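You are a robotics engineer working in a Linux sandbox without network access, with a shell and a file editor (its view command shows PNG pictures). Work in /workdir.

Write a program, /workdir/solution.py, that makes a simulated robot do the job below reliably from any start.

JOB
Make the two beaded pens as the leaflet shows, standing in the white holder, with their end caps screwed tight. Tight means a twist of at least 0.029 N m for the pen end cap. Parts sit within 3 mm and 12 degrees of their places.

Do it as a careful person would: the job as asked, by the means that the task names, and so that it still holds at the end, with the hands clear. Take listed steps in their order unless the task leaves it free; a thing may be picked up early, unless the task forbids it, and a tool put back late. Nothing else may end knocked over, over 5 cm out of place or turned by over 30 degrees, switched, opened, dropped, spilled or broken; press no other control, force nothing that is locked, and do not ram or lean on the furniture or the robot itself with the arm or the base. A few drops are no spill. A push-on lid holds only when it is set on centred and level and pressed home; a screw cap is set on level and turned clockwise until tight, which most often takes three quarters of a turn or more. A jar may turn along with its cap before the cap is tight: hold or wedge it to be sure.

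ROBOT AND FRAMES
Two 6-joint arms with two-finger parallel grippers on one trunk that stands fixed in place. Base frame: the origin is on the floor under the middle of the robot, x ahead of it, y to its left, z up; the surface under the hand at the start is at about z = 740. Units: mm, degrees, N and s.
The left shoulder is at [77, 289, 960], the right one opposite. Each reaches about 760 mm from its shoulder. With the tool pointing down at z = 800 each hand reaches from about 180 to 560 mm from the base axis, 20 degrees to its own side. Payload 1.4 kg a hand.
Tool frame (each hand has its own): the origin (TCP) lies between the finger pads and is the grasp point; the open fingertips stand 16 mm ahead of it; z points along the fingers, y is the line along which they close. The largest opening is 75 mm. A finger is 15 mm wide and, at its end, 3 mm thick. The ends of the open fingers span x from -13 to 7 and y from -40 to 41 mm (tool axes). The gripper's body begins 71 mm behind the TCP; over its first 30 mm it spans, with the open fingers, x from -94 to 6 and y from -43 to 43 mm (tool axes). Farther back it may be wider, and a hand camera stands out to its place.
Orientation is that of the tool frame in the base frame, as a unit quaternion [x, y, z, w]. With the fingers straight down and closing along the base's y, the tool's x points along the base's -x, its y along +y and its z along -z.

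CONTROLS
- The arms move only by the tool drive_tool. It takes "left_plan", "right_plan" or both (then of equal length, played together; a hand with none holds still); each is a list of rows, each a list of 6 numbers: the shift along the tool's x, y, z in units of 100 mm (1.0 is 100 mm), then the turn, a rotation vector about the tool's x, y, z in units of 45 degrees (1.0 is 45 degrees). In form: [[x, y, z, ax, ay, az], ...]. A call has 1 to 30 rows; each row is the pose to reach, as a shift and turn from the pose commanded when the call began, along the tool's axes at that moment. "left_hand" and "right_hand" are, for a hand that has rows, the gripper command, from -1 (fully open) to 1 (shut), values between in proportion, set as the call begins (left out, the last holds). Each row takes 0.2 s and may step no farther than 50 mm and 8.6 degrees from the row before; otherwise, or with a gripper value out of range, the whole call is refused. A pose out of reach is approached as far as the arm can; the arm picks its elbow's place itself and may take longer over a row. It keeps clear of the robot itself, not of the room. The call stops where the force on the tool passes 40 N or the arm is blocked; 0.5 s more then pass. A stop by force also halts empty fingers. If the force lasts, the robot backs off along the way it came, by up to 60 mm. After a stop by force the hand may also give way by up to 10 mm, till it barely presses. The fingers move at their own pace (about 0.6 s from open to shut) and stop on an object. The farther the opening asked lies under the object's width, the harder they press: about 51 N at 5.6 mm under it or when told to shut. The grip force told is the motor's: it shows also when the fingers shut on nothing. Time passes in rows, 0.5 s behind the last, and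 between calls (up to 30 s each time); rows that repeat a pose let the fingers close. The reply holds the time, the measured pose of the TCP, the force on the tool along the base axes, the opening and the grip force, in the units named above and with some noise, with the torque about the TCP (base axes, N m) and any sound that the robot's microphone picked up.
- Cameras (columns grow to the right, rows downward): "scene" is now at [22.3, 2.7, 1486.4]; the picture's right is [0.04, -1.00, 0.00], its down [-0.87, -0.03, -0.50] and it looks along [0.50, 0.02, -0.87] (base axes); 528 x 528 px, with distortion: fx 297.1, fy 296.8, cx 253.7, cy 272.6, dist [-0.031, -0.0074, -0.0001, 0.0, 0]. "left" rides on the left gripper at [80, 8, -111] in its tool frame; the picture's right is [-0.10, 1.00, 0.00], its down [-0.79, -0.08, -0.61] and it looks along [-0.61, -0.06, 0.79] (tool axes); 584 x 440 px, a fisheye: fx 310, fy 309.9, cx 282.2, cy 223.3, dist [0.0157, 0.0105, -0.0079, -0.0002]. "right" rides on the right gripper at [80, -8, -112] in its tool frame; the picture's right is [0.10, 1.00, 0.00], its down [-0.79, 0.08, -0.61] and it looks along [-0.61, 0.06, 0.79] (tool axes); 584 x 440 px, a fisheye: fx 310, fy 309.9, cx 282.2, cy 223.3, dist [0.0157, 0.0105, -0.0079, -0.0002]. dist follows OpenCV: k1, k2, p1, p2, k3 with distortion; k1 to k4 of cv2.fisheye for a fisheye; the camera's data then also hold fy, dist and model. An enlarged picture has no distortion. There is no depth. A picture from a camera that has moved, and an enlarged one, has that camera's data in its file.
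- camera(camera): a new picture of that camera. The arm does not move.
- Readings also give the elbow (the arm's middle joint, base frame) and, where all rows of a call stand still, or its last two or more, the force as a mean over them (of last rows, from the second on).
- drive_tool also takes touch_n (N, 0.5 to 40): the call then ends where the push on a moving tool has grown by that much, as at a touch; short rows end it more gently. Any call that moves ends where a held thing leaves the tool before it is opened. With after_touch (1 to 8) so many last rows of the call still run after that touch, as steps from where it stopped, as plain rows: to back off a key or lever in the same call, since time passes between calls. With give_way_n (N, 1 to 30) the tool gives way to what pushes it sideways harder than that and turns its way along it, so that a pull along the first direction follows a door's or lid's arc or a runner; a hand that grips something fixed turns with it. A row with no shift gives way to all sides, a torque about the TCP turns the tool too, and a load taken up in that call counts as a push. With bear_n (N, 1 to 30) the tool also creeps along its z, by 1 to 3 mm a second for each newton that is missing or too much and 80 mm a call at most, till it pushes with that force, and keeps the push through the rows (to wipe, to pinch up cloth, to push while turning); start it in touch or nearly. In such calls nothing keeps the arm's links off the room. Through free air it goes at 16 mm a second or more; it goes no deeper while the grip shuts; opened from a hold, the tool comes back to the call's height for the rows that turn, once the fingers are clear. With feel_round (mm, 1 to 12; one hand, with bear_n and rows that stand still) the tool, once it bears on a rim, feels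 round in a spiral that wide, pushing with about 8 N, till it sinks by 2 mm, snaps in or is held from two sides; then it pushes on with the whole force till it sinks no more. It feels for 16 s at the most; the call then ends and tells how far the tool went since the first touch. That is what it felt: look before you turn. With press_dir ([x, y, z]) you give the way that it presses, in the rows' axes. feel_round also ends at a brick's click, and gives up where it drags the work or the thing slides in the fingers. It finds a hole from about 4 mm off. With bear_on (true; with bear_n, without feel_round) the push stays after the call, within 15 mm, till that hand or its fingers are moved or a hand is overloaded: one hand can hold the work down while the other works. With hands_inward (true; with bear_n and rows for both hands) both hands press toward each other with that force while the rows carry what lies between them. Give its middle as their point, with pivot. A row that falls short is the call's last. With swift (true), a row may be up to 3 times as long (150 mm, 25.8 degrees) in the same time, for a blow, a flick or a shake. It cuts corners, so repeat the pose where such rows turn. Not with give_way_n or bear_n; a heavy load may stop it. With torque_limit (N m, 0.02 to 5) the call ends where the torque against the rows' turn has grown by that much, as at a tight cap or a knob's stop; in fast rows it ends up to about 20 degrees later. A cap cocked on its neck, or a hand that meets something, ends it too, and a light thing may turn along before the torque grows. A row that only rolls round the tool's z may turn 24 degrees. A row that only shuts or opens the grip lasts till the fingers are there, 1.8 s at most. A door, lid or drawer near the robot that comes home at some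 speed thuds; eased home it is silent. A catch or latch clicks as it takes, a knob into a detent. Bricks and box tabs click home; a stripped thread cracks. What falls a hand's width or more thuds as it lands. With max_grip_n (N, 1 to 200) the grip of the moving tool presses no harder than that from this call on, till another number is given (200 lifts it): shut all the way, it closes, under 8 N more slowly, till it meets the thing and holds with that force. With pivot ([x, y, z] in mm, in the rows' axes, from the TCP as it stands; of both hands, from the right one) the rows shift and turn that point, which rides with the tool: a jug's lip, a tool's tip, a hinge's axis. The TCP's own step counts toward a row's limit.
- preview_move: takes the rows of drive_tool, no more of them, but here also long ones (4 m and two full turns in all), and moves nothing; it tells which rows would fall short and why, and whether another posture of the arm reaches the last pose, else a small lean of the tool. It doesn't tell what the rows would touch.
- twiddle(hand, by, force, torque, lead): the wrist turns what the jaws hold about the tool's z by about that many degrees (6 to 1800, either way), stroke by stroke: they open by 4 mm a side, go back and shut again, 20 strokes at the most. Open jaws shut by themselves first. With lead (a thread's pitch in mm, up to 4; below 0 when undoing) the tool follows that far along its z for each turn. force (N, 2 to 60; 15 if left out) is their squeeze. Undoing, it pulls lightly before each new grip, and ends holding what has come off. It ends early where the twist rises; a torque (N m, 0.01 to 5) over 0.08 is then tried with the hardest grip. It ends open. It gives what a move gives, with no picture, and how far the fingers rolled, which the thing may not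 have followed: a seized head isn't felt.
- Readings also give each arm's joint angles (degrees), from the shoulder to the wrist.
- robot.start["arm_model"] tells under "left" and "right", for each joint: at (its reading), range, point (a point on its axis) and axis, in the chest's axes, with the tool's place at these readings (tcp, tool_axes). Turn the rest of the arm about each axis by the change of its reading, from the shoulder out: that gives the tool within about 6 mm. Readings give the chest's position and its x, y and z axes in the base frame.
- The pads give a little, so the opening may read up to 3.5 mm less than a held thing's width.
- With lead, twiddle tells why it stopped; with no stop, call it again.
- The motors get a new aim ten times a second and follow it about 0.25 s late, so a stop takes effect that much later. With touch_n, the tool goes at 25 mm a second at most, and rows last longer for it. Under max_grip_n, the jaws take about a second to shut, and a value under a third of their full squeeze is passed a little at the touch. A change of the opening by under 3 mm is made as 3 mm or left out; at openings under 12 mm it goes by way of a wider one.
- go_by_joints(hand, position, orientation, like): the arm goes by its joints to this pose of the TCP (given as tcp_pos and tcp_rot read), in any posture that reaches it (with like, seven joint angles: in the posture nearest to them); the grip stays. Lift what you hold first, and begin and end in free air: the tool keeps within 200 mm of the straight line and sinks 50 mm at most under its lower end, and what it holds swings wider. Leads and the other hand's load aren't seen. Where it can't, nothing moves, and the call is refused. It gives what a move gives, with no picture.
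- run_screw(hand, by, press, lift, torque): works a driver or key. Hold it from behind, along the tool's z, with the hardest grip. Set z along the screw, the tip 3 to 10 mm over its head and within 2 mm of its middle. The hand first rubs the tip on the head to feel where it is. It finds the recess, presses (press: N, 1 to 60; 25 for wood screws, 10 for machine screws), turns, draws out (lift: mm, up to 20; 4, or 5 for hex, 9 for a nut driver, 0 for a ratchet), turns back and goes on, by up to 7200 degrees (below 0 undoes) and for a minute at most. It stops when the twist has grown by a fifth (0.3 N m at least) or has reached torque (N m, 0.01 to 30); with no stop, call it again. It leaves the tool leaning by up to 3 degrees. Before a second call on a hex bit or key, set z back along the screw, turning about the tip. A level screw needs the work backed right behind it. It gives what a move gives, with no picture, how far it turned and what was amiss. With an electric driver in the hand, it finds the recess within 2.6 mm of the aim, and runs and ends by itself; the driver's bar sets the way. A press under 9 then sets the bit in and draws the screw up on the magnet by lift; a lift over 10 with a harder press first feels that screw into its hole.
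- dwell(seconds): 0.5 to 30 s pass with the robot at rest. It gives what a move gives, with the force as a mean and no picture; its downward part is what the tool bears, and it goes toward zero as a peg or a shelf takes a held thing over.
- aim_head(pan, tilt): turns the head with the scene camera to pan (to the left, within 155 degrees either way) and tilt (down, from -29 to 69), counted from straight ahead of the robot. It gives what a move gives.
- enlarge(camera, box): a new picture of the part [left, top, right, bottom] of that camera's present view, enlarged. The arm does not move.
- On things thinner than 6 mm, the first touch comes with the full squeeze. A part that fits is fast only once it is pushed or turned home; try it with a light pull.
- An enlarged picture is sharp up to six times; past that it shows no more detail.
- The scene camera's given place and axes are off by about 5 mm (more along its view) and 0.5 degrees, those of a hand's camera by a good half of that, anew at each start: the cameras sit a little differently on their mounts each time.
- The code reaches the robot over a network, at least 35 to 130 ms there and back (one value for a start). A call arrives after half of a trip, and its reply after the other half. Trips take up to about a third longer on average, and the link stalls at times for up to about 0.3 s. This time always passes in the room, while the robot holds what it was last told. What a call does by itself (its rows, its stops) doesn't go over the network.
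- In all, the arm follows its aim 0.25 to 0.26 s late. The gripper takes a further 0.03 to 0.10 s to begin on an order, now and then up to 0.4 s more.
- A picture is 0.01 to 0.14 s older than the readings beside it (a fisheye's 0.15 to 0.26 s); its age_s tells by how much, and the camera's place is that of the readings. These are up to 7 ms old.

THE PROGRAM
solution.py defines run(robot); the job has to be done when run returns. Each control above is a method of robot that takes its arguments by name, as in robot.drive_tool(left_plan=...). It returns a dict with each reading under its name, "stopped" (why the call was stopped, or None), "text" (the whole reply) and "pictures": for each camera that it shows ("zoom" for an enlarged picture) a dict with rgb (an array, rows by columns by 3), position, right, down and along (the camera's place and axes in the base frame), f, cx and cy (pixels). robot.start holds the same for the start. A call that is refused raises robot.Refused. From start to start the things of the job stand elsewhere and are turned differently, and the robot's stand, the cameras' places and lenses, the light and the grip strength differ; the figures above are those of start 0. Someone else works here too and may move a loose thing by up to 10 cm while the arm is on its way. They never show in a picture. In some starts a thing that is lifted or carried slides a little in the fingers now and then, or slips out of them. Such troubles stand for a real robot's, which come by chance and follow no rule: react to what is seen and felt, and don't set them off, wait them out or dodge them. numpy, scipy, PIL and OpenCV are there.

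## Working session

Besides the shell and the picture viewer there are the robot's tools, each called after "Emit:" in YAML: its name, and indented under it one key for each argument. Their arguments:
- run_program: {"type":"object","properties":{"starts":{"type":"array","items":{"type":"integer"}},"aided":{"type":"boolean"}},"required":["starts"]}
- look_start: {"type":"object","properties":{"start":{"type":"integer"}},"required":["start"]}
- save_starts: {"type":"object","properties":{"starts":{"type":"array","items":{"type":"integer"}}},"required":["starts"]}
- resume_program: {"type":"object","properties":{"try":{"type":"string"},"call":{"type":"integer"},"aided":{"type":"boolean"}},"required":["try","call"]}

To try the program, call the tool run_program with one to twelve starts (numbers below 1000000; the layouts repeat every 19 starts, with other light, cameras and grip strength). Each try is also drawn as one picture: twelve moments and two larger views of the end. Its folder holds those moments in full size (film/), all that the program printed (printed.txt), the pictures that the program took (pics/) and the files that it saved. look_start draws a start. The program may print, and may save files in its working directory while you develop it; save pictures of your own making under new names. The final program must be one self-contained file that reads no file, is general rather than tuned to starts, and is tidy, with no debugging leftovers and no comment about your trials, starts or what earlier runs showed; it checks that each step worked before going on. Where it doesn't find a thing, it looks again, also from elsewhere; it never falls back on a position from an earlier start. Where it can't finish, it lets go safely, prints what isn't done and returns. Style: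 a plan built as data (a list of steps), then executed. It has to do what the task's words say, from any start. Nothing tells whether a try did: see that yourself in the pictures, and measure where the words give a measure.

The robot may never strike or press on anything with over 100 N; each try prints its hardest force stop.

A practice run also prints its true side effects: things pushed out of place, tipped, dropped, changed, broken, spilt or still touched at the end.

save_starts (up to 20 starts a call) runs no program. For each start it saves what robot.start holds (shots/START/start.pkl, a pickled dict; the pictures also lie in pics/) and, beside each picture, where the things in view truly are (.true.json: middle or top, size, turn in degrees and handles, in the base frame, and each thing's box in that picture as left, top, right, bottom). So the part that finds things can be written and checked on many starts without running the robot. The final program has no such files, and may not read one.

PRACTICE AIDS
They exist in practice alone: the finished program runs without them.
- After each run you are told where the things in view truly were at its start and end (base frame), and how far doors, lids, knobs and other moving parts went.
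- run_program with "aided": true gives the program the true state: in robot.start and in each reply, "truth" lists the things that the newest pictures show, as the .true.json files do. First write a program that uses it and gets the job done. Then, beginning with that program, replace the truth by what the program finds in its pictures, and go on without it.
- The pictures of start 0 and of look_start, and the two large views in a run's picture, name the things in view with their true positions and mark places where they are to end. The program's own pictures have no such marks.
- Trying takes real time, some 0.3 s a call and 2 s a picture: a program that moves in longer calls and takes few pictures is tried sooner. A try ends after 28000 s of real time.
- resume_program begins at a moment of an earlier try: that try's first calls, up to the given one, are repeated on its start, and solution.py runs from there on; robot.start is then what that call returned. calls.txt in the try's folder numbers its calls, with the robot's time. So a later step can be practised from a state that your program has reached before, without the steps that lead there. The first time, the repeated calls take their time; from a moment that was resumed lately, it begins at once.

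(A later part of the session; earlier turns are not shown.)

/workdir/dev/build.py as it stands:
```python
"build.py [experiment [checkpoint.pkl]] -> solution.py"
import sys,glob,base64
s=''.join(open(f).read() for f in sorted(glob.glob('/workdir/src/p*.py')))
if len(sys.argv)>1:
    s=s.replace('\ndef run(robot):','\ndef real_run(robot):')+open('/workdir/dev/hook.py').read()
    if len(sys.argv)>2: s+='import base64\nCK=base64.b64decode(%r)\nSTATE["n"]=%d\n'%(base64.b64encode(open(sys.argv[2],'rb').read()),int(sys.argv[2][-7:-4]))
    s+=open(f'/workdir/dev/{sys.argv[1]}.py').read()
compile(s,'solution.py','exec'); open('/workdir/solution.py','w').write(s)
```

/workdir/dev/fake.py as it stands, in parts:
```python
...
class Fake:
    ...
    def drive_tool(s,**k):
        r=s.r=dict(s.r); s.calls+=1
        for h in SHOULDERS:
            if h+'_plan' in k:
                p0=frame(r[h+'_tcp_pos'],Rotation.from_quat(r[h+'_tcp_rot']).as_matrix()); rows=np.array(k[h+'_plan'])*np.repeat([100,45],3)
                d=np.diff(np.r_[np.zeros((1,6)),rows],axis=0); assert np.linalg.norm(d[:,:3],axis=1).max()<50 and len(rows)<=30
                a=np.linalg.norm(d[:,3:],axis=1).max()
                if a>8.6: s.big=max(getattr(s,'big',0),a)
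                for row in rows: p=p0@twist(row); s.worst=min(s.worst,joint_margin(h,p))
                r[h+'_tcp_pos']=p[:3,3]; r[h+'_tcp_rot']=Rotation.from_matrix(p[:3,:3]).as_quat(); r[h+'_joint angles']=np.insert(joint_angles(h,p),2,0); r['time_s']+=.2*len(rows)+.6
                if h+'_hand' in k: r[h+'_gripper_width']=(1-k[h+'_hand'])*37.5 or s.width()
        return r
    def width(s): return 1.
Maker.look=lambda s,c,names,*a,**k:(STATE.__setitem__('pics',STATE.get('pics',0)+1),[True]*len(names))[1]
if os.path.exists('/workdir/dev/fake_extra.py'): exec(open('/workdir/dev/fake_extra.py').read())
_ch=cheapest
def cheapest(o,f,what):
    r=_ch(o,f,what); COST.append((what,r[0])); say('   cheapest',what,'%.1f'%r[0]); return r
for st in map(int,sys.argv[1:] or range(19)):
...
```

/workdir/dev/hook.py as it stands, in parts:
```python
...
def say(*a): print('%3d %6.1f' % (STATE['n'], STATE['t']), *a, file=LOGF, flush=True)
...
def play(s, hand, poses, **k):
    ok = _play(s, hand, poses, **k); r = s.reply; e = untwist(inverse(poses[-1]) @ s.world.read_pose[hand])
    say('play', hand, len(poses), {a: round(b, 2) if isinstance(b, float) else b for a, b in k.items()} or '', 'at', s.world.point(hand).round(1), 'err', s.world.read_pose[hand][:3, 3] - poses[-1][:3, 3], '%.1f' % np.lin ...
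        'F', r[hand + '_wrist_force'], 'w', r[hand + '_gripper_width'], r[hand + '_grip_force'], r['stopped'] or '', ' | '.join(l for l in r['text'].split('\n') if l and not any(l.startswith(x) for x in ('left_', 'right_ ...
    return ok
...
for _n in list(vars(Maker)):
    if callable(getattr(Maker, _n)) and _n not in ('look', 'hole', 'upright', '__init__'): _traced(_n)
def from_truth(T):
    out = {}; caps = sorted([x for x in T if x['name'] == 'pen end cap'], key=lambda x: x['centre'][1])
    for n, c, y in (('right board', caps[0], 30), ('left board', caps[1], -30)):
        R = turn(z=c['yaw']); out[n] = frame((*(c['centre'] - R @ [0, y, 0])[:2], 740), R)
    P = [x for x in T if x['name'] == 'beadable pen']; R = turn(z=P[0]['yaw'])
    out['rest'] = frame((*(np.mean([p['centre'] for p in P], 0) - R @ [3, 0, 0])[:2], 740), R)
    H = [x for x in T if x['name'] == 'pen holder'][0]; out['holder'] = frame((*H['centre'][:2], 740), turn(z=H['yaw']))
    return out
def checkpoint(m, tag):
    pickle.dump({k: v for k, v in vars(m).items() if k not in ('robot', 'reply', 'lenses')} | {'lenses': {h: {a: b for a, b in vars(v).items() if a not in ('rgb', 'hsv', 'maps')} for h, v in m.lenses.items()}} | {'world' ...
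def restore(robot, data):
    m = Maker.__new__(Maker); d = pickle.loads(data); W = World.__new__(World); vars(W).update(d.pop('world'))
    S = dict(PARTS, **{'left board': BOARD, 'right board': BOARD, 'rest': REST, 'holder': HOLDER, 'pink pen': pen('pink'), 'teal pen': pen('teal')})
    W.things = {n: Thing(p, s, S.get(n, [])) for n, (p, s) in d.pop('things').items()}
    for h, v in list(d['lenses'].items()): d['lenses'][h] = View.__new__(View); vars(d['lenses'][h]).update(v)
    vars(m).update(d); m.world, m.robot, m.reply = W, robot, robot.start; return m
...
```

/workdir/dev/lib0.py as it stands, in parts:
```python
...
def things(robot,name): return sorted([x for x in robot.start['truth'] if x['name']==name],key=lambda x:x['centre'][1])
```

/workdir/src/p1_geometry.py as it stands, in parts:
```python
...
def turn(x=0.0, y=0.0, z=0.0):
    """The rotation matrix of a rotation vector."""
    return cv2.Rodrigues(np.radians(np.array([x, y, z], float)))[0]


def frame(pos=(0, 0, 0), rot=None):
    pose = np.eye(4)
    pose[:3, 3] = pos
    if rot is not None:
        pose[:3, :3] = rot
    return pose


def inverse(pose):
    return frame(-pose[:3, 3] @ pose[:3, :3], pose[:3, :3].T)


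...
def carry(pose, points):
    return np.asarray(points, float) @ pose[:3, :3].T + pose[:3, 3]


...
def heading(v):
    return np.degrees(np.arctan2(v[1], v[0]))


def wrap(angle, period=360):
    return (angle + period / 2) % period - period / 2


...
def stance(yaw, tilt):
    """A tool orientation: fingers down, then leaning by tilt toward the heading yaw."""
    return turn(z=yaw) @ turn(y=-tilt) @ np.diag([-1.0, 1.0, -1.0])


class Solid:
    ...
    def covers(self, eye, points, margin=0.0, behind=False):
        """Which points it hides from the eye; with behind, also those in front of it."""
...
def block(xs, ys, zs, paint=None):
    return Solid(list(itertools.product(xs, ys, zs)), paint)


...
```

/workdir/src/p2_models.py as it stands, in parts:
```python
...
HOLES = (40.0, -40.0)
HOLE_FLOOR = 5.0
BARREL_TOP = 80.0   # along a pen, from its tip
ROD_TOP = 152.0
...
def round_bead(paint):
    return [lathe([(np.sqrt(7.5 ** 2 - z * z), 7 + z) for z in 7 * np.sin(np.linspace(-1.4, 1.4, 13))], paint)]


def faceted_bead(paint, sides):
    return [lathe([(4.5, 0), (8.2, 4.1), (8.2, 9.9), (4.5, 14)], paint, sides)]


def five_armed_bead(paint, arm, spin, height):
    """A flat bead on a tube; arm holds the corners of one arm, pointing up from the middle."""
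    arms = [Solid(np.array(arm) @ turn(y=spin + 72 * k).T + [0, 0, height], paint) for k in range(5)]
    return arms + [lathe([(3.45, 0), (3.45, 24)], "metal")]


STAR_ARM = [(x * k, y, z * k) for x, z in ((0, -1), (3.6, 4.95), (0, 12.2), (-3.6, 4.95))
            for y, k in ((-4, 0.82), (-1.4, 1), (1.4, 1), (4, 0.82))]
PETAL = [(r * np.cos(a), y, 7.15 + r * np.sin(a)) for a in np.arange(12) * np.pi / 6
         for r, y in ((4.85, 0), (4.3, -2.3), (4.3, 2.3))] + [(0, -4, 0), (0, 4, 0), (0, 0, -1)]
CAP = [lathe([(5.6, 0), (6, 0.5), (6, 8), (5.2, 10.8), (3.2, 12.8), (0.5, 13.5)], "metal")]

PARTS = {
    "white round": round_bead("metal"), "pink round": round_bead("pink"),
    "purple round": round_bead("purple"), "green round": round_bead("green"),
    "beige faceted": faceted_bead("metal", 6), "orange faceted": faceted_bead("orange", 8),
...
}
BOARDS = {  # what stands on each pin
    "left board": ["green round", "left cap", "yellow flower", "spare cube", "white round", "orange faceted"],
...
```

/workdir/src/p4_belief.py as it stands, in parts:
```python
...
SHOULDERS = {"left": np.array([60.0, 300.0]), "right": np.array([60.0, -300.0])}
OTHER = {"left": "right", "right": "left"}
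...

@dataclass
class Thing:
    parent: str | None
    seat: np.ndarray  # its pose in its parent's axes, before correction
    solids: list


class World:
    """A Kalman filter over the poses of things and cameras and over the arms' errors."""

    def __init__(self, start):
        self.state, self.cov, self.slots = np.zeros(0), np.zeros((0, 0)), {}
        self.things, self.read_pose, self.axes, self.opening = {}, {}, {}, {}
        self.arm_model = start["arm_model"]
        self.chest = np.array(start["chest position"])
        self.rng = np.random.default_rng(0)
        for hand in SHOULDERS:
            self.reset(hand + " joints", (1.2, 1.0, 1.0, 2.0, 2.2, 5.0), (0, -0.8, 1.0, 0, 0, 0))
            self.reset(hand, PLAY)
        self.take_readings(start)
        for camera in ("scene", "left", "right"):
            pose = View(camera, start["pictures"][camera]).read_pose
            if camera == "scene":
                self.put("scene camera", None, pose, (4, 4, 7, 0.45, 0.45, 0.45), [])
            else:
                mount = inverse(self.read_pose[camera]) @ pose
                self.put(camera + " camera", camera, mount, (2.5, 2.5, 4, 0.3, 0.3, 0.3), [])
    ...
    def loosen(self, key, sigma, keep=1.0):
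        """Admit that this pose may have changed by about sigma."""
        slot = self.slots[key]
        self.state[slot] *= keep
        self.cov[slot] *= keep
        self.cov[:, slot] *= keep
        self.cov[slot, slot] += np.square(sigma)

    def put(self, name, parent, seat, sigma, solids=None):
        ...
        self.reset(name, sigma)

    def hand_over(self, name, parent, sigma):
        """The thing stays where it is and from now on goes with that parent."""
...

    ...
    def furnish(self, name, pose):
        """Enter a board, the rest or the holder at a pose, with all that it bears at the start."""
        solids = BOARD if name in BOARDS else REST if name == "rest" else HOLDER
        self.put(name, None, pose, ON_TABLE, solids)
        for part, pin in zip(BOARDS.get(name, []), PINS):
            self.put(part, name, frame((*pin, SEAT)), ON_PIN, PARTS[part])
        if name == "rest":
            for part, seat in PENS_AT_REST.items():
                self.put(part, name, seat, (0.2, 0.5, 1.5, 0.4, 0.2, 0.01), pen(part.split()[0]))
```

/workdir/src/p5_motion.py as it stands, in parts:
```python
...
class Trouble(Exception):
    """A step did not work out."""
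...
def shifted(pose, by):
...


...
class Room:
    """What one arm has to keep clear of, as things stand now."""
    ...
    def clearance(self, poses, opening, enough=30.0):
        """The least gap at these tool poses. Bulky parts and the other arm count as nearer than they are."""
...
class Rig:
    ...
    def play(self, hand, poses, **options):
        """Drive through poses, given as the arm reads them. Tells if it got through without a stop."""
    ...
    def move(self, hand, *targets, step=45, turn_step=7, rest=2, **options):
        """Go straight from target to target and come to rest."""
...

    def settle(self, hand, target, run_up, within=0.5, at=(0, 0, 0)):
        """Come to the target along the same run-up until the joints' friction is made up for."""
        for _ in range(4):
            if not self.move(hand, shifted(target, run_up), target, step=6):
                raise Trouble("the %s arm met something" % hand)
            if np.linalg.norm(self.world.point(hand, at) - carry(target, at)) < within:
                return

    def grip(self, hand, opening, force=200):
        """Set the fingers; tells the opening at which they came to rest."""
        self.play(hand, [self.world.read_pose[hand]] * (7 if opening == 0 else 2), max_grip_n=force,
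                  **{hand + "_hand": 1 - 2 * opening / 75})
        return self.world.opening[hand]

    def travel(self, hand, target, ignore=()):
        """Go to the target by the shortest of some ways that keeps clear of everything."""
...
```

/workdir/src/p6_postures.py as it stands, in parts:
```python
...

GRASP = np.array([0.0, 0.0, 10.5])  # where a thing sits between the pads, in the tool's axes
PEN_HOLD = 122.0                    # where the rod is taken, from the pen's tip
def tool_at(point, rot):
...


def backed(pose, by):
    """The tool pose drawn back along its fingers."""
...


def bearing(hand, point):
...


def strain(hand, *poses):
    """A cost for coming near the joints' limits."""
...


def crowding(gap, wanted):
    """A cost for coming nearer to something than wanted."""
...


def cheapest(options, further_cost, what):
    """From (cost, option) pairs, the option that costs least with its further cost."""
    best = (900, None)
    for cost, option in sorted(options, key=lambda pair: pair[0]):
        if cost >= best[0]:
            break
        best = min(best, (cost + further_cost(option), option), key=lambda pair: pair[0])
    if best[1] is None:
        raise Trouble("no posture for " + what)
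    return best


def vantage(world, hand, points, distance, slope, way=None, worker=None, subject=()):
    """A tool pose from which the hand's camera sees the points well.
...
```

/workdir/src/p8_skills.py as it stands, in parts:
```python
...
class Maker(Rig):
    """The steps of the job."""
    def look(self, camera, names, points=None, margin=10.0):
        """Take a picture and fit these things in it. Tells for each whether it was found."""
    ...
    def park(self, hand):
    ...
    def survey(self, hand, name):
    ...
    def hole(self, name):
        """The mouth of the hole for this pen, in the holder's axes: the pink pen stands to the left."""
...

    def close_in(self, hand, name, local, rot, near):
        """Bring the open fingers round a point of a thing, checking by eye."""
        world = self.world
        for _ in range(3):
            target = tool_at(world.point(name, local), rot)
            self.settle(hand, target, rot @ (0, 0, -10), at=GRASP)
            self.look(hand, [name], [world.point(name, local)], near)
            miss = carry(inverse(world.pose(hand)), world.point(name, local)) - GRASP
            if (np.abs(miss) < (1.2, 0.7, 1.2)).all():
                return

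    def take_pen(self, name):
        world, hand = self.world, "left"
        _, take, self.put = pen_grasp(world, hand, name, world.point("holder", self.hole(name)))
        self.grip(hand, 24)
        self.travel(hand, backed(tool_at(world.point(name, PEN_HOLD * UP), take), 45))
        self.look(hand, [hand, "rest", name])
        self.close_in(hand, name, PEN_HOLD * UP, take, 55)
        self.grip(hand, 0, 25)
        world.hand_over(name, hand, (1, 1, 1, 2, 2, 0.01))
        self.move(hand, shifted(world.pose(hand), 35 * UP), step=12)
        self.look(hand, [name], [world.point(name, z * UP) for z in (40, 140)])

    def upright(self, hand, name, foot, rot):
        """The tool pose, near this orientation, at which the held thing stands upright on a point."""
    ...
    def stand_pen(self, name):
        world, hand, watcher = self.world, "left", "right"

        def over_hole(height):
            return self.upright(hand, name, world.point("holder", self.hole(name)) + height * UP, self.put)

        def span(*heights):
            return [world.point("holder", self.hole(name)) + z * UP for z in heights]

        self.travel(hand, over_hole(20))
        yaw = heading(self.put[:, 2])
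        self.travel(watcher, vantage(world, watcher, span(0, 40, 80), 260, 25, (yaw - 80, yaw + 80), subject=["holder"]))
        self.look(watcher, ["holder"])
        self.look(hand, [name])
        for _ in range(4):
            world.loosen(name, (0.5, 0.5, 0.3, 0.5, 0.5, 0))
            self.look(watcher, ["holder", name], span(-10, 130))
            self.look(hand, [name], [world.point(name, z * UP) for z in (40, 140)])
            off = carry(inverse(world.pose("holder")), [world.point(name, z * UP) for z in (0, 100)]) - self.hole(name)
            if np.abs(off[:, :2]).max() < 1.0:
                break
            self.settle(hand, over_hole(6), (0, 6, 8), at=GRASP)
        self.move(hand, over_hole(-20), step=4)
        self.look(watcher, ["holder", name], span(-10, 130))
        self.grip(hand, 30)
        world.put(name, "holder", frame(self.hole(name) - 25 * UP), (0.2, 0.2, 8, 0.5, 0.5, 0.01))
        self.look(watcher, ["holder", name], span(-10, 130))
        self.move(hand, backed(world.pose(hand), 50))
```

```bash
cd /workdir; python3 - <<'EOF'
s=open('src/p5_motion.py').read()
a=s.index("    def settle("); b=s.index("    def grip(")
s=s[:a]+'''    def creep(self, hand, miss, axes, within, step=2.5, tries=12):
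        """Shift by small steps until miss() is within bounds along the axes. Tells if it got there.

        The joints stick and slip, so the way is made up anew after each step. The last axis is that
        of the approach, along which a step is at most so long.
        """
        for _ in range(tries):
            left = miss() @ axes
            if (np.abs(left) < within).all():
                return True
            left[:2] *= 0.8 * (np.abs(left[:2]) > 0.4 * np.array(within[:2]))
            left[2] = np.clip(left[2], -step, step) * (abs(left[2]) > 0.7 * within[2])
            if not self.play(hand, [shifted(self.world.read_pose[hand], axes @ left)] * 3):
                raise Trouble("the %s arm met something" % hand)
        return False

'''+s[b:]
open('src/p5_motion.py','w').write(s)

s=open('src/p2_models.py').read()
s=s.replace("HOLE_FLOOR = 5.0","HOLE_FLOOR = 6.0")
a=s.index("PARTS = {"); b=s.index("BOARDS = {")
s=s[:a]+'''

@dataclass
class Part:
    solids: list
    height: float
    width: float        # between the pads
    hold: float         # the height at which it is held
    flats: tuple = ()   # headings of the hand, in its own axes, at which the pads meet flat faces


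PARTS = {
    "white round": Part(round_bead("metal"), 14, 15, 7),
    "pink round": Part(round_bead("pink"), 14, 15, 7),
    "purple round": Part(round_bead("purple"), 14, 15, 7),
    "green round": Part(round_bead("green"), 14, 15, 7),
    "beige faceted": Part(faceted_bead("metal", 6), 14, 14.2, 7, tuple(range(0, 360, 60))),
    "orange faceted": Part(faceted_bead("orange", 8), 14, 15.1, 7, tuple(np.arange(22.5, 360, 45))),
    "blue star": Part(five_armed_bead("blue", STAR_ARM, 0, 11.3), 24, 8, 11, (0, 180)),
    "yellow flower": Part(five_armed_bead("yellow", PETAL, -90, 12), 24, 8, 11, (0, 180)),
    "left cap": Part(CAP, 13.5, 12, 6.5),
    "right cap": Part(CAP, 13.5, 12, 6.5),
    "spare heart": Part([block((-11, 11), (-4, 4), (0, 24))], 24, 8, 12),
    "spare cube": Part([block((-6, 6), (-6, 6), (0, 12))], 12, 12, 6),
}
'''+s[b:]
s=s.replace("(0.5, 13.5)], \"metal\")]\n\n\n\n@","(0.5, 13.5)], \"metal\")]\n\n\n@")
open('src/p2_models.py','w').write(s)
s=open('src/p4_belief.py').read()
s=s.replace("ON_PIN, PARTS[part])","ON_PIN, PARTS[part].solids)")
open('src/p4_belief.py','w').write(s)

s=open('src/p6_postures.py').read()
s=s.replace("GRASP = np.array([0.0, 0.0, 10.5])","GRASP = np.array([1.5, 0.0, 11.0])")
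s+='''

def part_grasp(world, hand, name, top):
    """How to take an upright part: the tool's orientation there, and that over the rod's top."""
    part, pose, room = PARTS[name], world.pose(name), Room(world, hand, ignore=[name])
    point, opening = carry(pose, part.hold * UP), part.width + 12
    yaws = np.array(part.flats or range(0, 360, 10)) + heading(pose[:2, 0])
    mount = world.things[hand + " camera"].seat[:3, 3]
    screens = Room(world, hand, ignore=[name] + [n for n in world.things if world.point(n)[2] > point[2] + 10])

    def blind(tool, bodies, points):
        return np.any([solid.covers(carry(tool, mount), points, 3) for solid in bodies], axis=0).mean()

    def taking(tilt):
        def further_cost(tool):
            return (crowding(room.clearance([tool, backed(tool, 30)], opening), 4)
                    + 20 * blind(tool, screens.bodies, point + np.outer((-5, 5), UP)))

        tools = [tool_at(point, stance(yaw, tilt)) for yaw in yaws]
        return cheapest([((wrap(yaw - bearing(hand, point)) / 30) ** 2 + strain(hand, tool, shifted(tool, 25 * UP)), tool)
                         for yaw, tool in zip(yaws, tools)], further_cost)

    def putting(tilt):
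        def further_cost(tool):
            return (crowding(room.clearance([shifted(tool, 10 * UP), backed(tool, 50)], opening), 9)
                    + 30 * blind(tool, [s for s in room.bodies if np.linalg.norm((s.middle - top)[:2]) > 20],
                                 top + np.outer((-30, -15, 0, 15), UP)))

        tools = {aside: tool_at(top + part.hold * UP, stance(bearing(hand, top) + aside, tilt))
                 for aside in range(-40, 41, 10)}
        return cheapest([((aside / 20) ** 2 + strain(hand, shifted(tool, 20 * UP), shifted(tool, -20 * UP)), tool)
                         for aside, tool in tools.items()], further_cost)

    tilt = cheapest([(((tilt - 33) / 7) ** 2, tilt) for tilt in range(24, 58, 3)],
                    lambda tilt: taking(tilt)[0] + putting(tilt)[0], "the " + name)[1]
    return taking(tilt)[1][:3, :3], putting(tilt)[1][:3, :3]
'''
s=s.replace('''def cheapest(options, further_cost, what):
    """From (cost, option) pairs, the option that costs least with its further cost."""''','''def cheapest(options, further_cost, what=None):
    """From (cost, option) pairs, the one that costs least with its further cost; what, if named, must be had."""''').replace("    if best[1] is None:","    if what and best[1] is None:")
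open('src/p6_postures.py','w').write(s)

s=open('src/p8_skills.py').read()
a=s.index("    def close_in("); b=s.index("    def take_pen(")
s=s[:a]+'''    def close_in(self, hand, name, local, rot, near):
        """Bring the open fingers round a point of a thing, checking by eye."""
        world = self.world

        def miss():
            return world.point(name, local) - world.point(hand, GRASP)

        self.move(hand, backed(tool_at(world.point(name, local), rot), 7), step=12)
        for _ in range(4):
            self.look(hand, [name], [world.point(name, local)], near)
            if (np.abs(miss() @ rot) < (1.3, 0.7, 1.3)).all():
                return
            self.creep(hand, miss, rot, (0.9, 0.45, 0.9))

'''+s[b:]
a=s.index("        self.look(hand, [name])\n        for _ in range(4):")
s=s[:a]+'''        self.look(hand, [name])
        for height in (10, 4, 4, 4):
            world.loosen(name, (0.5, 0.5, 0.3, 0.5, 0.5, 0))
            self.look(watcher, ["holder", name], span(-10, 130))
            self.look(hand, [name], [world.point(name, z * UP) for z in (40, 140)])
            off = carry(inverse(world.pose("holder")), [world.point(name, z * UP) for z in (0, 100)]) - self.hole(name)
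            if np.abs(off[0, :2]).max() < 1.0 and np.abs(off[1, :2] - off[0, :2]).max() < 1.5:
                break
            self.move(hand, over_hole(height), step=4)
        self.creep(hand, lambda: span(-21)[0] - world.point(name), np.eye(3), (0.8, 0.8, 3), step=7)
        self.grip(hand, 30)
        world.put(name, "holder", frame((*self.hole(name)[:2], HOLE_FLOOR)), (0.2, 0.2, 0.3, 0.8, 0.8, 0.01))
        self.look(watcher, ["holder", name], span(-10, 130))
        self.move(hand, backed(world.pose(hand), 50))

    def take_part(self, hand, name, pen_name):
        world, part = self.world, PARTS[name]
        take, self.put = part_grasp(world, hand, name, world.point(pen_name, ROD_TOP * UP))
        self.grip(hand, part.width + 12)
        self.travel(hand, shifted(backed(tool_at(world.point(name, part.hold * UP), take), 35), 10 * UP))
        self.look(hand, [hand, world.things[name].parent])
        self.close_in(hand, name, part.hold * UP, take, 30)
        self.grip(hand, 0, 15)
        self.look(hand, [name], [world.point(name, part.hold * UP)], 20)
        world.hand_over(name, hand, (0.7, 0.7, 0.7, 2, 2, 4))
        self.move(hand, shifted(world.pose(hand), 25 * UP), step=5)
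        self.look(hand, [name], [world.point(name, part.hold * UP)], 20)

    def line_up(self, hand, name, pen_name):
        """Bring the held part over the rod's top, with the other hand's camera watching from the side."""
        world, watcher, part = self.world, OTHER[hand], PARTS[name]

        def span(*heights):
            return [world.point(pen_name, (ROD_TOP + z) * UP) for z in heights]

        def miss(height):
            return span(height)[0] - world.point(name)

        over = self.upright(hand, name, span(14)[0], self.put)
        yaw = heading(self.put[:, 2])
        self.travel(watcher, vantage(world, watcher, span(-40, -20, 0, 10), 225, 15, (yaw - 75, yaw + 75),
                                     (over, part.width), [pen_name, *self.threaded(pen_name)]))
        self.travel(hand, over)
        world.loosen(pen_name, (0, 0, 0, 0.5, 0.5, 0))
        for camera in (watcher, hand):
            self.look(camera, [pen_name, name], span(-110, 30))
        for height in (6, 3, 3, 3):
            self.creep(hand, lambda: miss(height), np.eye(3), (0.5, 0.5, 1.5), step=3)
            for camera in (watcher, hand):
                self.look(camera, [pen_name, name], span(-20, 20))
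            if height == 3 and np.linalg.norm(miss(0)[:2]) < 0.7:
                return miss

    def threaded(self, pen_name):
        return [name for name, thing in self.world.things.items() if thing.parent == pen_name]

    def thread(self, hand, name, pen_name):
        world, watcher = self.world, OTHER[hand]
        miss = self.line_up(hand, name, pen_name)
        self.creep(hand, lambda: miss(-4), np.eye(3), (1, 1, 1.5), step=2)
        self.look(watcher, [pen_name, name], [world.point(pen_name, z * UP) for z in (130, 170)])
        self.creep(hand, lambda: miss(-18), np.eye(3), (1.5, 1.5, 2.5), step=5)
        self.look(watcher, [pen_name, name], [world.point(pen_name, z * UP) for z in (120, 160)])
        self.grip(hand, PARTS[name].width + 20)
        height = BARREL_TOP + sum(PARTS[below].height for below in self.threaded(pen_name))
        spin = heading((inverse(world.pose(pen_name)) @ world.pose(name))[:2, 0])
        world.put(name, pen_name, frame(height * UP, turn(z=spin)), (0.4, 0.4, 0.4, 2, 2, 15))
        self.move(hand, backed(world.pose(hand), 50))
        self.look(watcher, [pen_name, name], [world.point(pen_name, z * UP) for z in (60, 155)])
'''
open('src/p8_skills.py','w').write(s)
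s=open('dev/hook.py').read()
s=s.replace("S = dict(PARTS, **","S = dict({n: p.solids for n, p in PARTS.items()}, **").replace("('left_', 'right_', 'time_s',","('left_', 'right_', 'left j', 'right j', 'time_s',").replace("'upright', '__init__'","'upright', 'threaded', '__init__'")
s=s.replace("_n not in (","_n not in ('close_in', ")
open('dev/hook.py','w').write(s)
s=open('dev/fake.py').read()
s=s.replace("def cheapest(o,f,what):\n    r=_ch(o,f,what); COST.append((what,r[0])); say('   cheapest',what,'%.1f'%r[0]); return r","def cheapest(o,f,what=None):\n    r=_ch(o,f,what)\n    if what: COST.append((what,r[0])); say('   cheapest',what,'%.1f'%r[0])\n    return r")
s=s.replace("or s.width()","or s.width(h)").replace("    def width(s): return 1.","""    def width(s,h):
        W=STATE['m'].world; n=min((n for n in W.things if n in PARTS or 'pen' in n),key=lambda n:np.linalg.norm(W.point(n,(PARTS[n].hold if n in PARTS else 110)*UP)-W.point(h,GRASP)))
        return PARTS[n].width-.5 if n in PARTS else 1.5 if W.point(h)[2]<790 else 11.5""")
s=s.replace("if os.path.exists","_in=Maker.__init__\ndef init(s,r): _in(s,r); STATE['m']=s\nMaker.__init__=init\nif os.path.exists")
open('dev/fake.py','w').write(s)
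EOF
cat > dev/x1.py <<'EOF'
def main(robot):
    m=Maker(robot); m.holes={}; W=m.world
    for n,p in from_truth(robot.start['truth']).items(): W.furnish(n,p)
    for h in SHOULDERS: m.park(h)
    for h in ('right','left'):
        m.survey(h,h+' board'); m.survey(h,'holder')
        if h=='right': m.park(h)
    m.survey('left','rest')
    m.take_pen('pink pen')
    m.stand_pen('pink pen'); checkpoint(m,'stood')
    for h,n in (('left','white round'),('right','beige faceted'),('left','yellow flower'),('right','pink round')):
        m.take_part(h,n,'pink pen'); m.thread(h,n,'pink pen'); checkpoint(m,n)
EOF
python3 dev/build.py x1 && python3 dev/fake.py
```

```text
Traceback (most recent call last):
  File "solution.py", line 1141, in run
  File "solution.py", line 1155, in main
  File "solution.py", line 1120, in g
  File "solution.py", line 1024, in take_part
  File "solution.py", line 930, in part_grasp
  File "/workdir/dev/fake.py", line 32, in cheapest
    r=_ch(o,f,what)
  File "solution.py", line 847, in cheapest
Trouble: no posture for the beige faceted

0 margin 2 calls 49 pics 28 sim 92 cpu 3  []
Traceback (most recent call last):
  File "solution.py", line 1141, in run
  File "solution.py", line 1155, in main
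  File "solution.py", line 1120, in g
  File "solution.py", line 1024, in take_part
  File "solution.py", line 930, in part_grasp
  File "/workdir/dev/fake.py", line 32, in cheapest
    r=_ch(o,f,what)
  File "solution.py", line 847, in cheapest
Trouble: no posture for the beige faceted

1 margin 9 calls 49 pics 28 sim 94 cpu 3  []
Traceback (most recent call last):
  File "solution.py", line 1141, in run
  File "solution.py", line 1155, in main
  File "solution.py", line 1120, in g
  File "solution.py", line 1024, in take_part
  File "solution.py", line 930, in part_grasp
  File "/workdir/dev/fake.py", line 32, in cheapest
    r=_ch(o,f,what)
  File "solution.py", line 847, in cheapest
Trouble: no posture for the beige faceted

2 margin 10 calls 49 pics 28 sim 93 cpu 3  []
Traceback (most recent call last):
  File "solution.py", line 1141, in run
  File "solution.py", line 1155, in main
  File "solution.py", line 1120, in g
  File "solution.py", line 1024, in take_part
  File "solution.py", line 930, in part_grasp
  File "/workdir/dev/fake.py", line 32, in cheapest
    r=_ch(o,f,what)
  File "solution.py", line 847, in cheapest
Trouble: no posture for the beige faceted

3 margin 6 calls 49 pics 28 sim 93 cpu 3  []
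Traceback (most recent call last):
  File "solution.py", line 1141, in run
  File "solution.py", line 1155, in main
  File "solution.py", line 1120, in g
  File "solution.py", line 1024, in take_part
  File "solution.py", line 930, in part_grasp
  File "/workdir/dev/fake.py", line 32, in cheapest
    r=_ch(o,f,what)
  File "solution.py", line 847, in cheapest
Trouble: no posture for the beige faceted

4 margin 13 calls 49 pics 28 sim 92 cpu 3  [('the pink pen', 27)]
Traceback (most recent call last):
  File "solution.py", line 1141, in run
  File "solution.py", line 1155, in main
  File "solution.py", line 1120, in g
  File "solution.py", line 1024, in take_part
  File "solution.py", line 930, in part_grasp
  File "/workdir/dev/fake.py", line 32, in cheapest
    r=_ch(o,f,what)
  File "solution.py", line 847, in cheapest
Trouble: no posture for the beige faceted

5 margin 6 calls 49 pics 28 sim 94 cpu 3  []
Traceback (most recent call last):
  File "solution.py", line 1141, in run
  File "solution.py", line 1155, in main
  File "solution.py", line 1120, in g
  File "solution.py", line 1024, in take_part
  File "solution.py", line 930, in part_grasp
  File "/workdir/dev/fake.py", line 32, in cheapest
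    r=_ch(o,f,what)
  File "solution.py", line 847, in cheapest
Trouble: no posture for the beige faceted

6 margin 10 calls 50 pics 28 sim 97 cpu 3  []
Traceback (most recent call last):
  File "solution.py", line 1141, in run
  File "solution.py", line 1155, in main
  File "solution.py", line 1120, in g
  File "solution.py", line 1024, in take_part
  File "solution.py", line 930, in part_grasp
  File "/workdir/dev/fake.py", line 32, in cheapest
    r=_ch(o,f,what)
  File "solution.py", line 847, in cheapest
Trouble: no posture for the beige faceted

7 margin 3 calls 49 pics 28 sim 93 cpu 3  []
Traceback (most recent call last):
  File "solution.py", line 1141, in run
  File "solution.py", line 1155, in main
  File "solution.py", line 1120, in g
  File "solution.py", line 1024, in take_part
  File "solution.py", line 930, in part_grasp
  File "/workdir/dev/fake.py", line 32, in cheapest
    r=_ch(o,f,what)
  File "solution.py", line 847, in cheapest
Trouble: no posture for the beige faceted

8 margin -2 calls 49 pics 28 sim 91 cpu 4  []
Traceback (most recent call last):
  File "solution.py", line 1141, in run
  File "solution.py", line 1155, in main
  File "solution.py", line 1120, in g
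  File "solution.py", line 1024, in take_part
  File "solution.py", line 930, in part_grasp
  File "/workdir/dev/fake.py", line 32, in cheapest
    r=_ch(o,f,what)
  File "solution.py", line 847, in cheapest
Trouble: no posture for the beige faceted

9 margin 6 calls 49 pics 28 sim 94 cpu 4  []
Traceback (most recent call last):
  File "solution.py", line 1141, in run
  File "solution.py", line 1155, in main
  File "solution.py", line 1120, in g
  File "solution.py", line 1024, in take_part
  File "solution.py", line 930, in part_grasp
  File "/workdir/dev/fake.py", line 32, in cheapest
    r=_ch(o,f,what)
  File "solution.py", line 847, in cheapest
Trouble: no posture for the beige faceted

10 margin 2 calls 49 pics 28 sim 93 cpu 3  []
Traceback (most recent call last):
  File "solution.py", line 1141, in run
  File "solution.py", line 1155, in main
  File "solution.py", line 1120, in g
  File "solution.py", line 1024, in take_part
  File "solution.py", line 930, in part_grasp
  File "/workdir/dev/fake.py", line 32, in cheapest
    r=_ch(o,f,what)
  File "solution.py", line 847, in cheapest
Trouble: no posture for the beige faceted

11 margin 3 calls 49 pics 28 sim 94 cpu 4  []
Traceback (most recent call last):
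  File "solution.py", line 1141, in run
  File "solution.py", line 1155, in main
  File "solution.py", line 1120, in g
  File "solution.py", line 1024, in take_part
  File "solution.py", line 930, in part_grasp
  File "/workdir/dev/fake.py", line 32, in cheapest
    r=_ch(o,f,what)
  File "solution.py", line 847, in cheapest
Trouble: no posture for the beige faceted

12 margin 7 calls 49 pics 28 sim 93 cpu 3  []
Traceback (most recent call last):
  File "solution.py", line 1141, in run
  File "solution.py", line 1155, in main
  File "solution.py", line 1120, in g
  File "solution.py", line 1024, in take_part
  File "solution.py", line 930, in part_grasp
  File "/workdir/dev/fake.py", line 32, in cheapest
    r=_ch(o,f,what)
  File "solution.py", line 847, in cheapest
Trouble: no posture for the beige faceted

13 margin 0 calls 49 pics 28 sim 92 cpu 3  []
Traceback (most recent call last):
  File "solution.py", line 1141, in run
  File "solution.py", line 1155, in main
  File "solution.py", line 1120, in g
  File "solution.py", line 1024, in take_part
  File "solution.py", line 930, in part_grasp
  File "/workdir/dev/fake.py", line 32, in cheapest
    r=_ch(o,f,what)
  File "solution.py", line 847, in cheapest
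Trouble: no posture for the beige faceted

14 margin 4 calls 49 pics 28 sim 94 cpu 3  []
Traceback (most recent call last):
  File "solution.py", line 1141, in run
  File "solution.py", line 1155, in main
  File "solution.py", line 1120, in g
  File "solution.py", line 1024, in take_part
  File "solution.py", line 930, in part_grasp
  File "/workdir/dev/fake.py", line 32, in cheapest
    r=_ch(o,f,what)
  File "solution.py", line 847, in cheapest
Trouble: no posture for the beige faceted

15 margin 6 calls 49 pics 28 sim 93 cpu 4  []
Traceback (most recent call last):
  File "solution.py", line 1141, in run
  File "solution.py", line 1155, in main
  File "solution.py", line 1120, in g
  File "solution.py", line 1024, in take_part
  File "solution.py", line 930, in part_grasp
  File "/workdir/dev/fake.py", line 32, in cheapest
    r=_ch(o,f,what)
  File "solution.py", line 847, in cheapest
Trouble: no posture for the beige faceted

16 margin 9 calls 49 pics 28 sim 92 cpu 4  []
Traceback (most recent call last):
  File "solution.py", line 1141, in run
  File "solution.py", line 1155, in main
  File "solution.py", line 1120, in g
  File "solution.py", line 1024, in take_part
  File "solution.py", line 930, in part_grasp
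  File "/workdir/dev/fake.py", line 32, in cheapest
    r=_ch(o,f,what)
  File "solution.py", line 847, in cheapest
Trouble: no posture for the beige faceted

17 margin 8 calls 49 pics 28 sim 94 cpu 3  []
Traceback (most recent call last):
  File "solution.py", line 1141, in run
  File "solution.py", line 1155, in main
  File "solution.py", line 1120, in g
  File "solution.py", line 1024, in take_part
  File "solution.py", line 930, in part_grasp
  File "/workdir/dev/fake.py", line 32, in cheapest
    r=_ch(o,f,what)
  File "solution.py", line 847, in cheapest
Trouble: no posture for the beige faceted

18 margin 4 calls 49 pics 28 sim 94 cpu 3  []
```

```bash
cd /workdir && ls src dev && wc -l src/* && cat src/p1_geometry.py src/p2_models.py
```

```text
dev:
build.py
cal1.pkl
cal1.py
cal2.py
e1.py
e2.py
e3.py
e4.py
fake.py
hook.py
hues.py
ik2.py
kin.py
lib0.py
mont.py
off.py
ov.py
t1.py
t2.py
t3.py
t4.py
t5.py
t6.py
t7.py
vis0.py
x1.py

src:
p1_geometry.py
p2_models.py
p3_vision.py
p4_belief.py
p5_motion.py
p6_postures.py
p8_skills.py
  136 src/p1_geometry.py
   93 src/p2_models.py
  193 src/p3_vision.py
  207 src/p4_belief.py
  177 src/p5_motion.py
  126 src/p6_postures.py
  143 src/p8_skills.py
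 1075 total
import copy
import itertools
from dataclasses import dataclass

import cv2
import numpy as np
from scipy.ndimage import gaussian_filter1d
from scipy.spatial import ConvexHull
from scipy.spatial.distance import cdist
from scipy.spatial.transform import Rotation

# ---------------------------------------------------------------- geometry (mm, degrees)

UP = np.array([0.0, 0.0, 1.0])


def turn(x=0.0, y=0.0, z=0.0):
    """The rotation matrix of a rotation vector."""
    return cv2.Rodrigues(np.radians(np.array([x, y, z], float)))[0]


def frame(pos=(0, 0, 0), rot=None):
    pose = np.eye(4)
    pose[:3, 3] = pos
    if rot is not None:
        pose[:3, :3] = rot
    return pose


def inverse(pose):
    return frame(-pose[:3, 3] @ pose[:3, :3], pose[:3, :3].T)


def twist(six):
    """A pose from a shift and a rotation vector."""
    return frame(six[:3], turn(*six[3:]))


def untwist(pose):
    return np.r_[pose[:3, 3], Rotation.from_matrix(pose[:3, :3]).as_rotvec(degrees=True)]


def swivel(point, rotation):
    """The motion that turns by a rotation vector about a point."""
    rot = turn(*rotation)
    return frame(point - rot @ point, rot)


def carry(pose, points):
    return np.asarray(points, float) @ pose[:3, :3].T + pose[:3, 3]


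def unit(v):
    return v / (np.linalg.norm(v, axis=-1, keepdims=True) + 1e-12)


def heading(v):
    return np.degrees(np.arctan2(v[1], v[0]))


def wrap(angle, period=360):
    return (angle + period / 2) % period - period / 2


def aligning(a, b):
    """The smallest rotation that takes direction a to direction b."""
    axis = np.cross(unit(a), unit(b))
    return turn(*unit(axis) * np.degrees(np.arctan2(np.linalg.norm(axis), unit(a) @ unit(b))))


def stance(yaw, tilt):
    """A tool orientation: fingers down, then leaning by tilt toward the heading yaw."""
    return turn(z=yaw) @ turn(y=-tilt) @ np.diag([-1.0, 1.0, -1.0])


class Solid:
    """A convex body, with the paint by which it shows in a picture."""

    def __init__(self, points, paint=None):
        points = np.asarray(points, float)
        hull = ConvexHull(points)
        self.points = points[hull.vertices]
        self.planes = np.unique(hull.equations.round(5), axis=0)
        self.middle = (points.min(0) + points.max(0)) / 2
        self.radius = np.linalg.norm(points - self.middle, axis=1).max()
        self.paint = paint

    def placed(self, pose):
        """The same body in other axes."""
        other = copy.copy(self)
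        other.points, other.middle = carry(pose, self.points), carry(pose, self.middle)
        other.planes = self.planes @ inverse(pose)
        return other

    def distance(self, points):
        """How far the points lie outside it, at least."""
        return (points @ self.planes[:, :3].T + self.planes[:, 3]).max(1)

    def rim(self, eye, step):
        """Points on the outline as seen from the eye, and the outward directions there."""
        ahead = -self.planes[np.argmax(self.planes @ np.r_[eye, 1]), :3]
        side = unit(np.cross(ahead, [0.31, 0.57, 0.76]))
        rays = self.points - eye
        flat = rays @ np.c_[side, np.cross(ahead, side)] / (rays @ ahead)[:, None]
        ring = self.points[cv2.convexHull(np.float32(flat * 1000), returnPoints=False)[:, 0]]
        edges = np.roll(ring, -1, axis=0) - ring
        normals = unit(np.cross(ring - eye, edges))
        normals *= np.sign(((ring - self.points.mean(0)) * normals).sum(1))[:, None]
        ends = np.cumsum(np.linalg.norm(edges, axis=1))
        along = np.arange(step / 2, ends[-1], step)
        k = np.searchsorted(ends, along)
        return ring[k] + edges[k] - unit(edges[k]) * (ends[k] - along)[:, None], normals[k]

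    def covers(self, eye, points, margin=0.0, behind=False):
        """Which points it hides from the eye; with behind, also those in front of it."""
        hit = np.zeros(len(points), bool)
        rays = points - eye
        near = np.linalg.norm(np.cross(unit(rays), self.middle - eye), axis=1) < self.radius + margin
        gap = self.planes @ np.r_[eye, 1] - margin
        rate = rays[near] @ self.planes[:, :3].T
        cut = -gap / np.where(rate == 0, 1e-12, rate)
        enter = np.where(rate < 0, cut, 0).max(1)
        leave = np.where(rate >= 0, cut, 9.0 if behind else 1.0).min(1)
        hit[near] = enter < np.minimum(leave, 9.0 if behind else 1.0)
        return hit


def block(xs, ys, zs, paint=None):
    return Solid(list(itertools.product(xs, ys, zs)), paint)


def lathe(profile, paint=None, sides=24, spin=0.0, at=(0, 0)):
    """A body of revolution about z from (radius, height) pairs."""
    angles = np.radians(spin + np.arange(sides) * 360 / sides)
    return Solid([(at[0] + r * np.cos(a), at[1] + r * np.sin(a), z)
                  for r, z in profile for a in angles], paint)


# ---------------------------------------------------------------- what the things look like

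TABLE = 740.0
PINS = [(x, y) for y in (-30, 30) for x in (-55, 0, 55)]
SEAT = 22.0         # a part's foot over the table, on its pin
HOLDER_TOP = 40.0
HOLES = (40.0, -40.0)
HOLE_FLOOR = 6.0
BARREL_TOP = 80.0   # along a pen, from its tip
ROD_TOP = 152.0


def slab(x, y, height, paint):
    """A block of which only the top face is looked for."""
    return [block((-x, x), (-y, y), (height - 0.05, height), paint), block((-x, x), (-y, y), (0, height - 0.1))]


def round_bead(paint):
    return [lathe([(np.sqrt(7.5 ** 2 - z * z), 7 + z) for z in 7 * np.sin(np.linspace(-1.4, 1.4, 13))], paint)]


def faceted_bead(paint, sides):
    return [lathe([(4.5, 0), (8.2, 4.1), (8.2, 9.9), (4.5, 14)], paint, sides)]


def five_armed_bead(paint, arm, spin, height):
    """A flat bead on a tube; arm holds the corners of one arm, pointing up from the middle."""
    arms = [Solid(np.array(arm) @ turn(y=spin + 72 * k).T + [0, 0, height], paint) for k in range(5)]
    return arms + [lathe([(3.45, 0), (3.45, 24)], "metal")]


STAR_ARM = [(x * k, y, z * k) for x, z in ((0, -1), (3.6, 4.95), (0, 12.2), (-3.6, 4.95))
            for y, k in ((-4, 0.82), (-1.4, 1), (1.4, 1), (4, 0.82))]
PETAL = [(r * np.cos(a), y, 7.15 + r * np.sin(a)) for a in np.arange(12) * np.pi / 6
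         for r, y in ((4.85, 0), (4.3, -2.3), (4.3, 2.3))] + [(0, -4, 0), (0, 4, 0), (0, 0, -1)]
CAP = [lathe([(5.6, 0), (6, 0.5), (6, 8), (5.2, 10.8), (3.2, 12.8), (0.5, 13.5)], "metal")]


@dataclass
class Part:
    solids: list
    height: float
    width: float        # between the pads
    hold: float         # the height at which it is held
    flats: tuple = ()   # headings of the hand, in its own axes, at which the pads meet flat faces


PARTS = {
    "white round": Part(round_bead("metal"), 14, 15, 7),
    "pink round": Part(round_bead("pink"), 14, 15, 7),
    "purple round": Part(round_bead("purple"), 14, 15, 7),
    "green round": Part(round_bead("green"), 14, 15, 7),
    "beige faceted": Part(faceted_bead("metal", 6), 14, 14.2, 7, tuple(range(0, 360, 60))),
    "orange faceted": Part(faceted_bead("orange", 8), 14, 15.1, 7, tuple(np.arange(22.5, 360, 45))),
    "blue star": Part(five_armed_bead("blue", STAR_ARM, 0, 11.3), 24, 8, 11, (0, 180)),
    "yellow flower": Part(five_armed_bead("yellow", PETAL, -90, 12), 24, 8, 11, (0, 180)),
    "left cap": Part(CAP, 13.5, 12, 6.5),
    "right cap": Part(CAP, 13.5, 12, 6.5),
    "spare heart": Part([block((-11, 11), (-4, 4), (0, 24))], 24, 8, 12),
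    "spare cube": Part([block((-6, 6), (-6, 6), (0, 12))], 12, 12, 6),
}
BOARDS = {  # what stands on each pin
    "left board": ["green round", "left cap", "yellow flower", "spare cube", "white round", "orange faceted"],
    "right board": ["blue star", "spare heart", "beige faceted", "pink round", "right cap", "purple round"],
}
BOARD = slab(80, 55, 15, "wood") + [lathe([(4, 15), (4, SEAT)], at=pin, sides=8) for pin in PINS]
REST = slab(75, 40, 6, "wood") + [block((x - 3, x + 3), (-36, 36), (6, 18)) for x in (-55, 0)]
PENS_AT_REST = {name: frame((-73, y, 24), turn(y=90)) for name, y in (("pink pen", -22), ("teal pen", 22))}
HOLDER = slab(75, 35, HOLDER_TOP, "white") + [lathe([(9, HOLDER_TOP + 0.1), (9, HOLDER_TOP + 0.15)], "dark",
                                                    at=(x, 0)) for x in HOLES]


def pen(paint):
    return [lathe([(0.9, 0), (3.3, 4), (5.9, 12)], "metal"), lathe([(6, 12), (6, 76)], paint),
            lathe([(6, 76), (6, 79.4), (5.4, BARREL_TOP)], "metal"),
            lathe([(1.05, BARREL_TOP), (1.05, ROD_TOP - 1.1), (0.3, ROD_TOP)], "metal", sides=12)]


FINGER = [(16, -4.8, 5.8, 1.9), (15, -5.6, 6.6, 2.3), (4, -16.2, 7.2, 3.8), (-12.3, -26, 8, 5.9),
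          (-40, -46, 8, 17.3), (-71, -78, 8, 30)]  # z, x from, x to, thickness


def fingers(opening, paint=None):
    """Both fingers and the gripper's body, in the tool's axes."""
    solids = [block((-94, 8), (-43, 43), (-101, -71))]
    for side in (-1, 1):
        rings = np.array([[(x, side * (opening / 2 + y), z) for x in (x0, x1) for y in (0, thick)]
                          for z, x0, x1, thick in FINGER])
        solids += [Solid(np.vstack(rings[:4]), paint), Solid(np.vstack([rings[3] + 0.5 * UP, rings[4]]), paint),
                   Solid(np.vstack([rings[4] + 0.5 * UP, rings[5]]))]
    return solids
```

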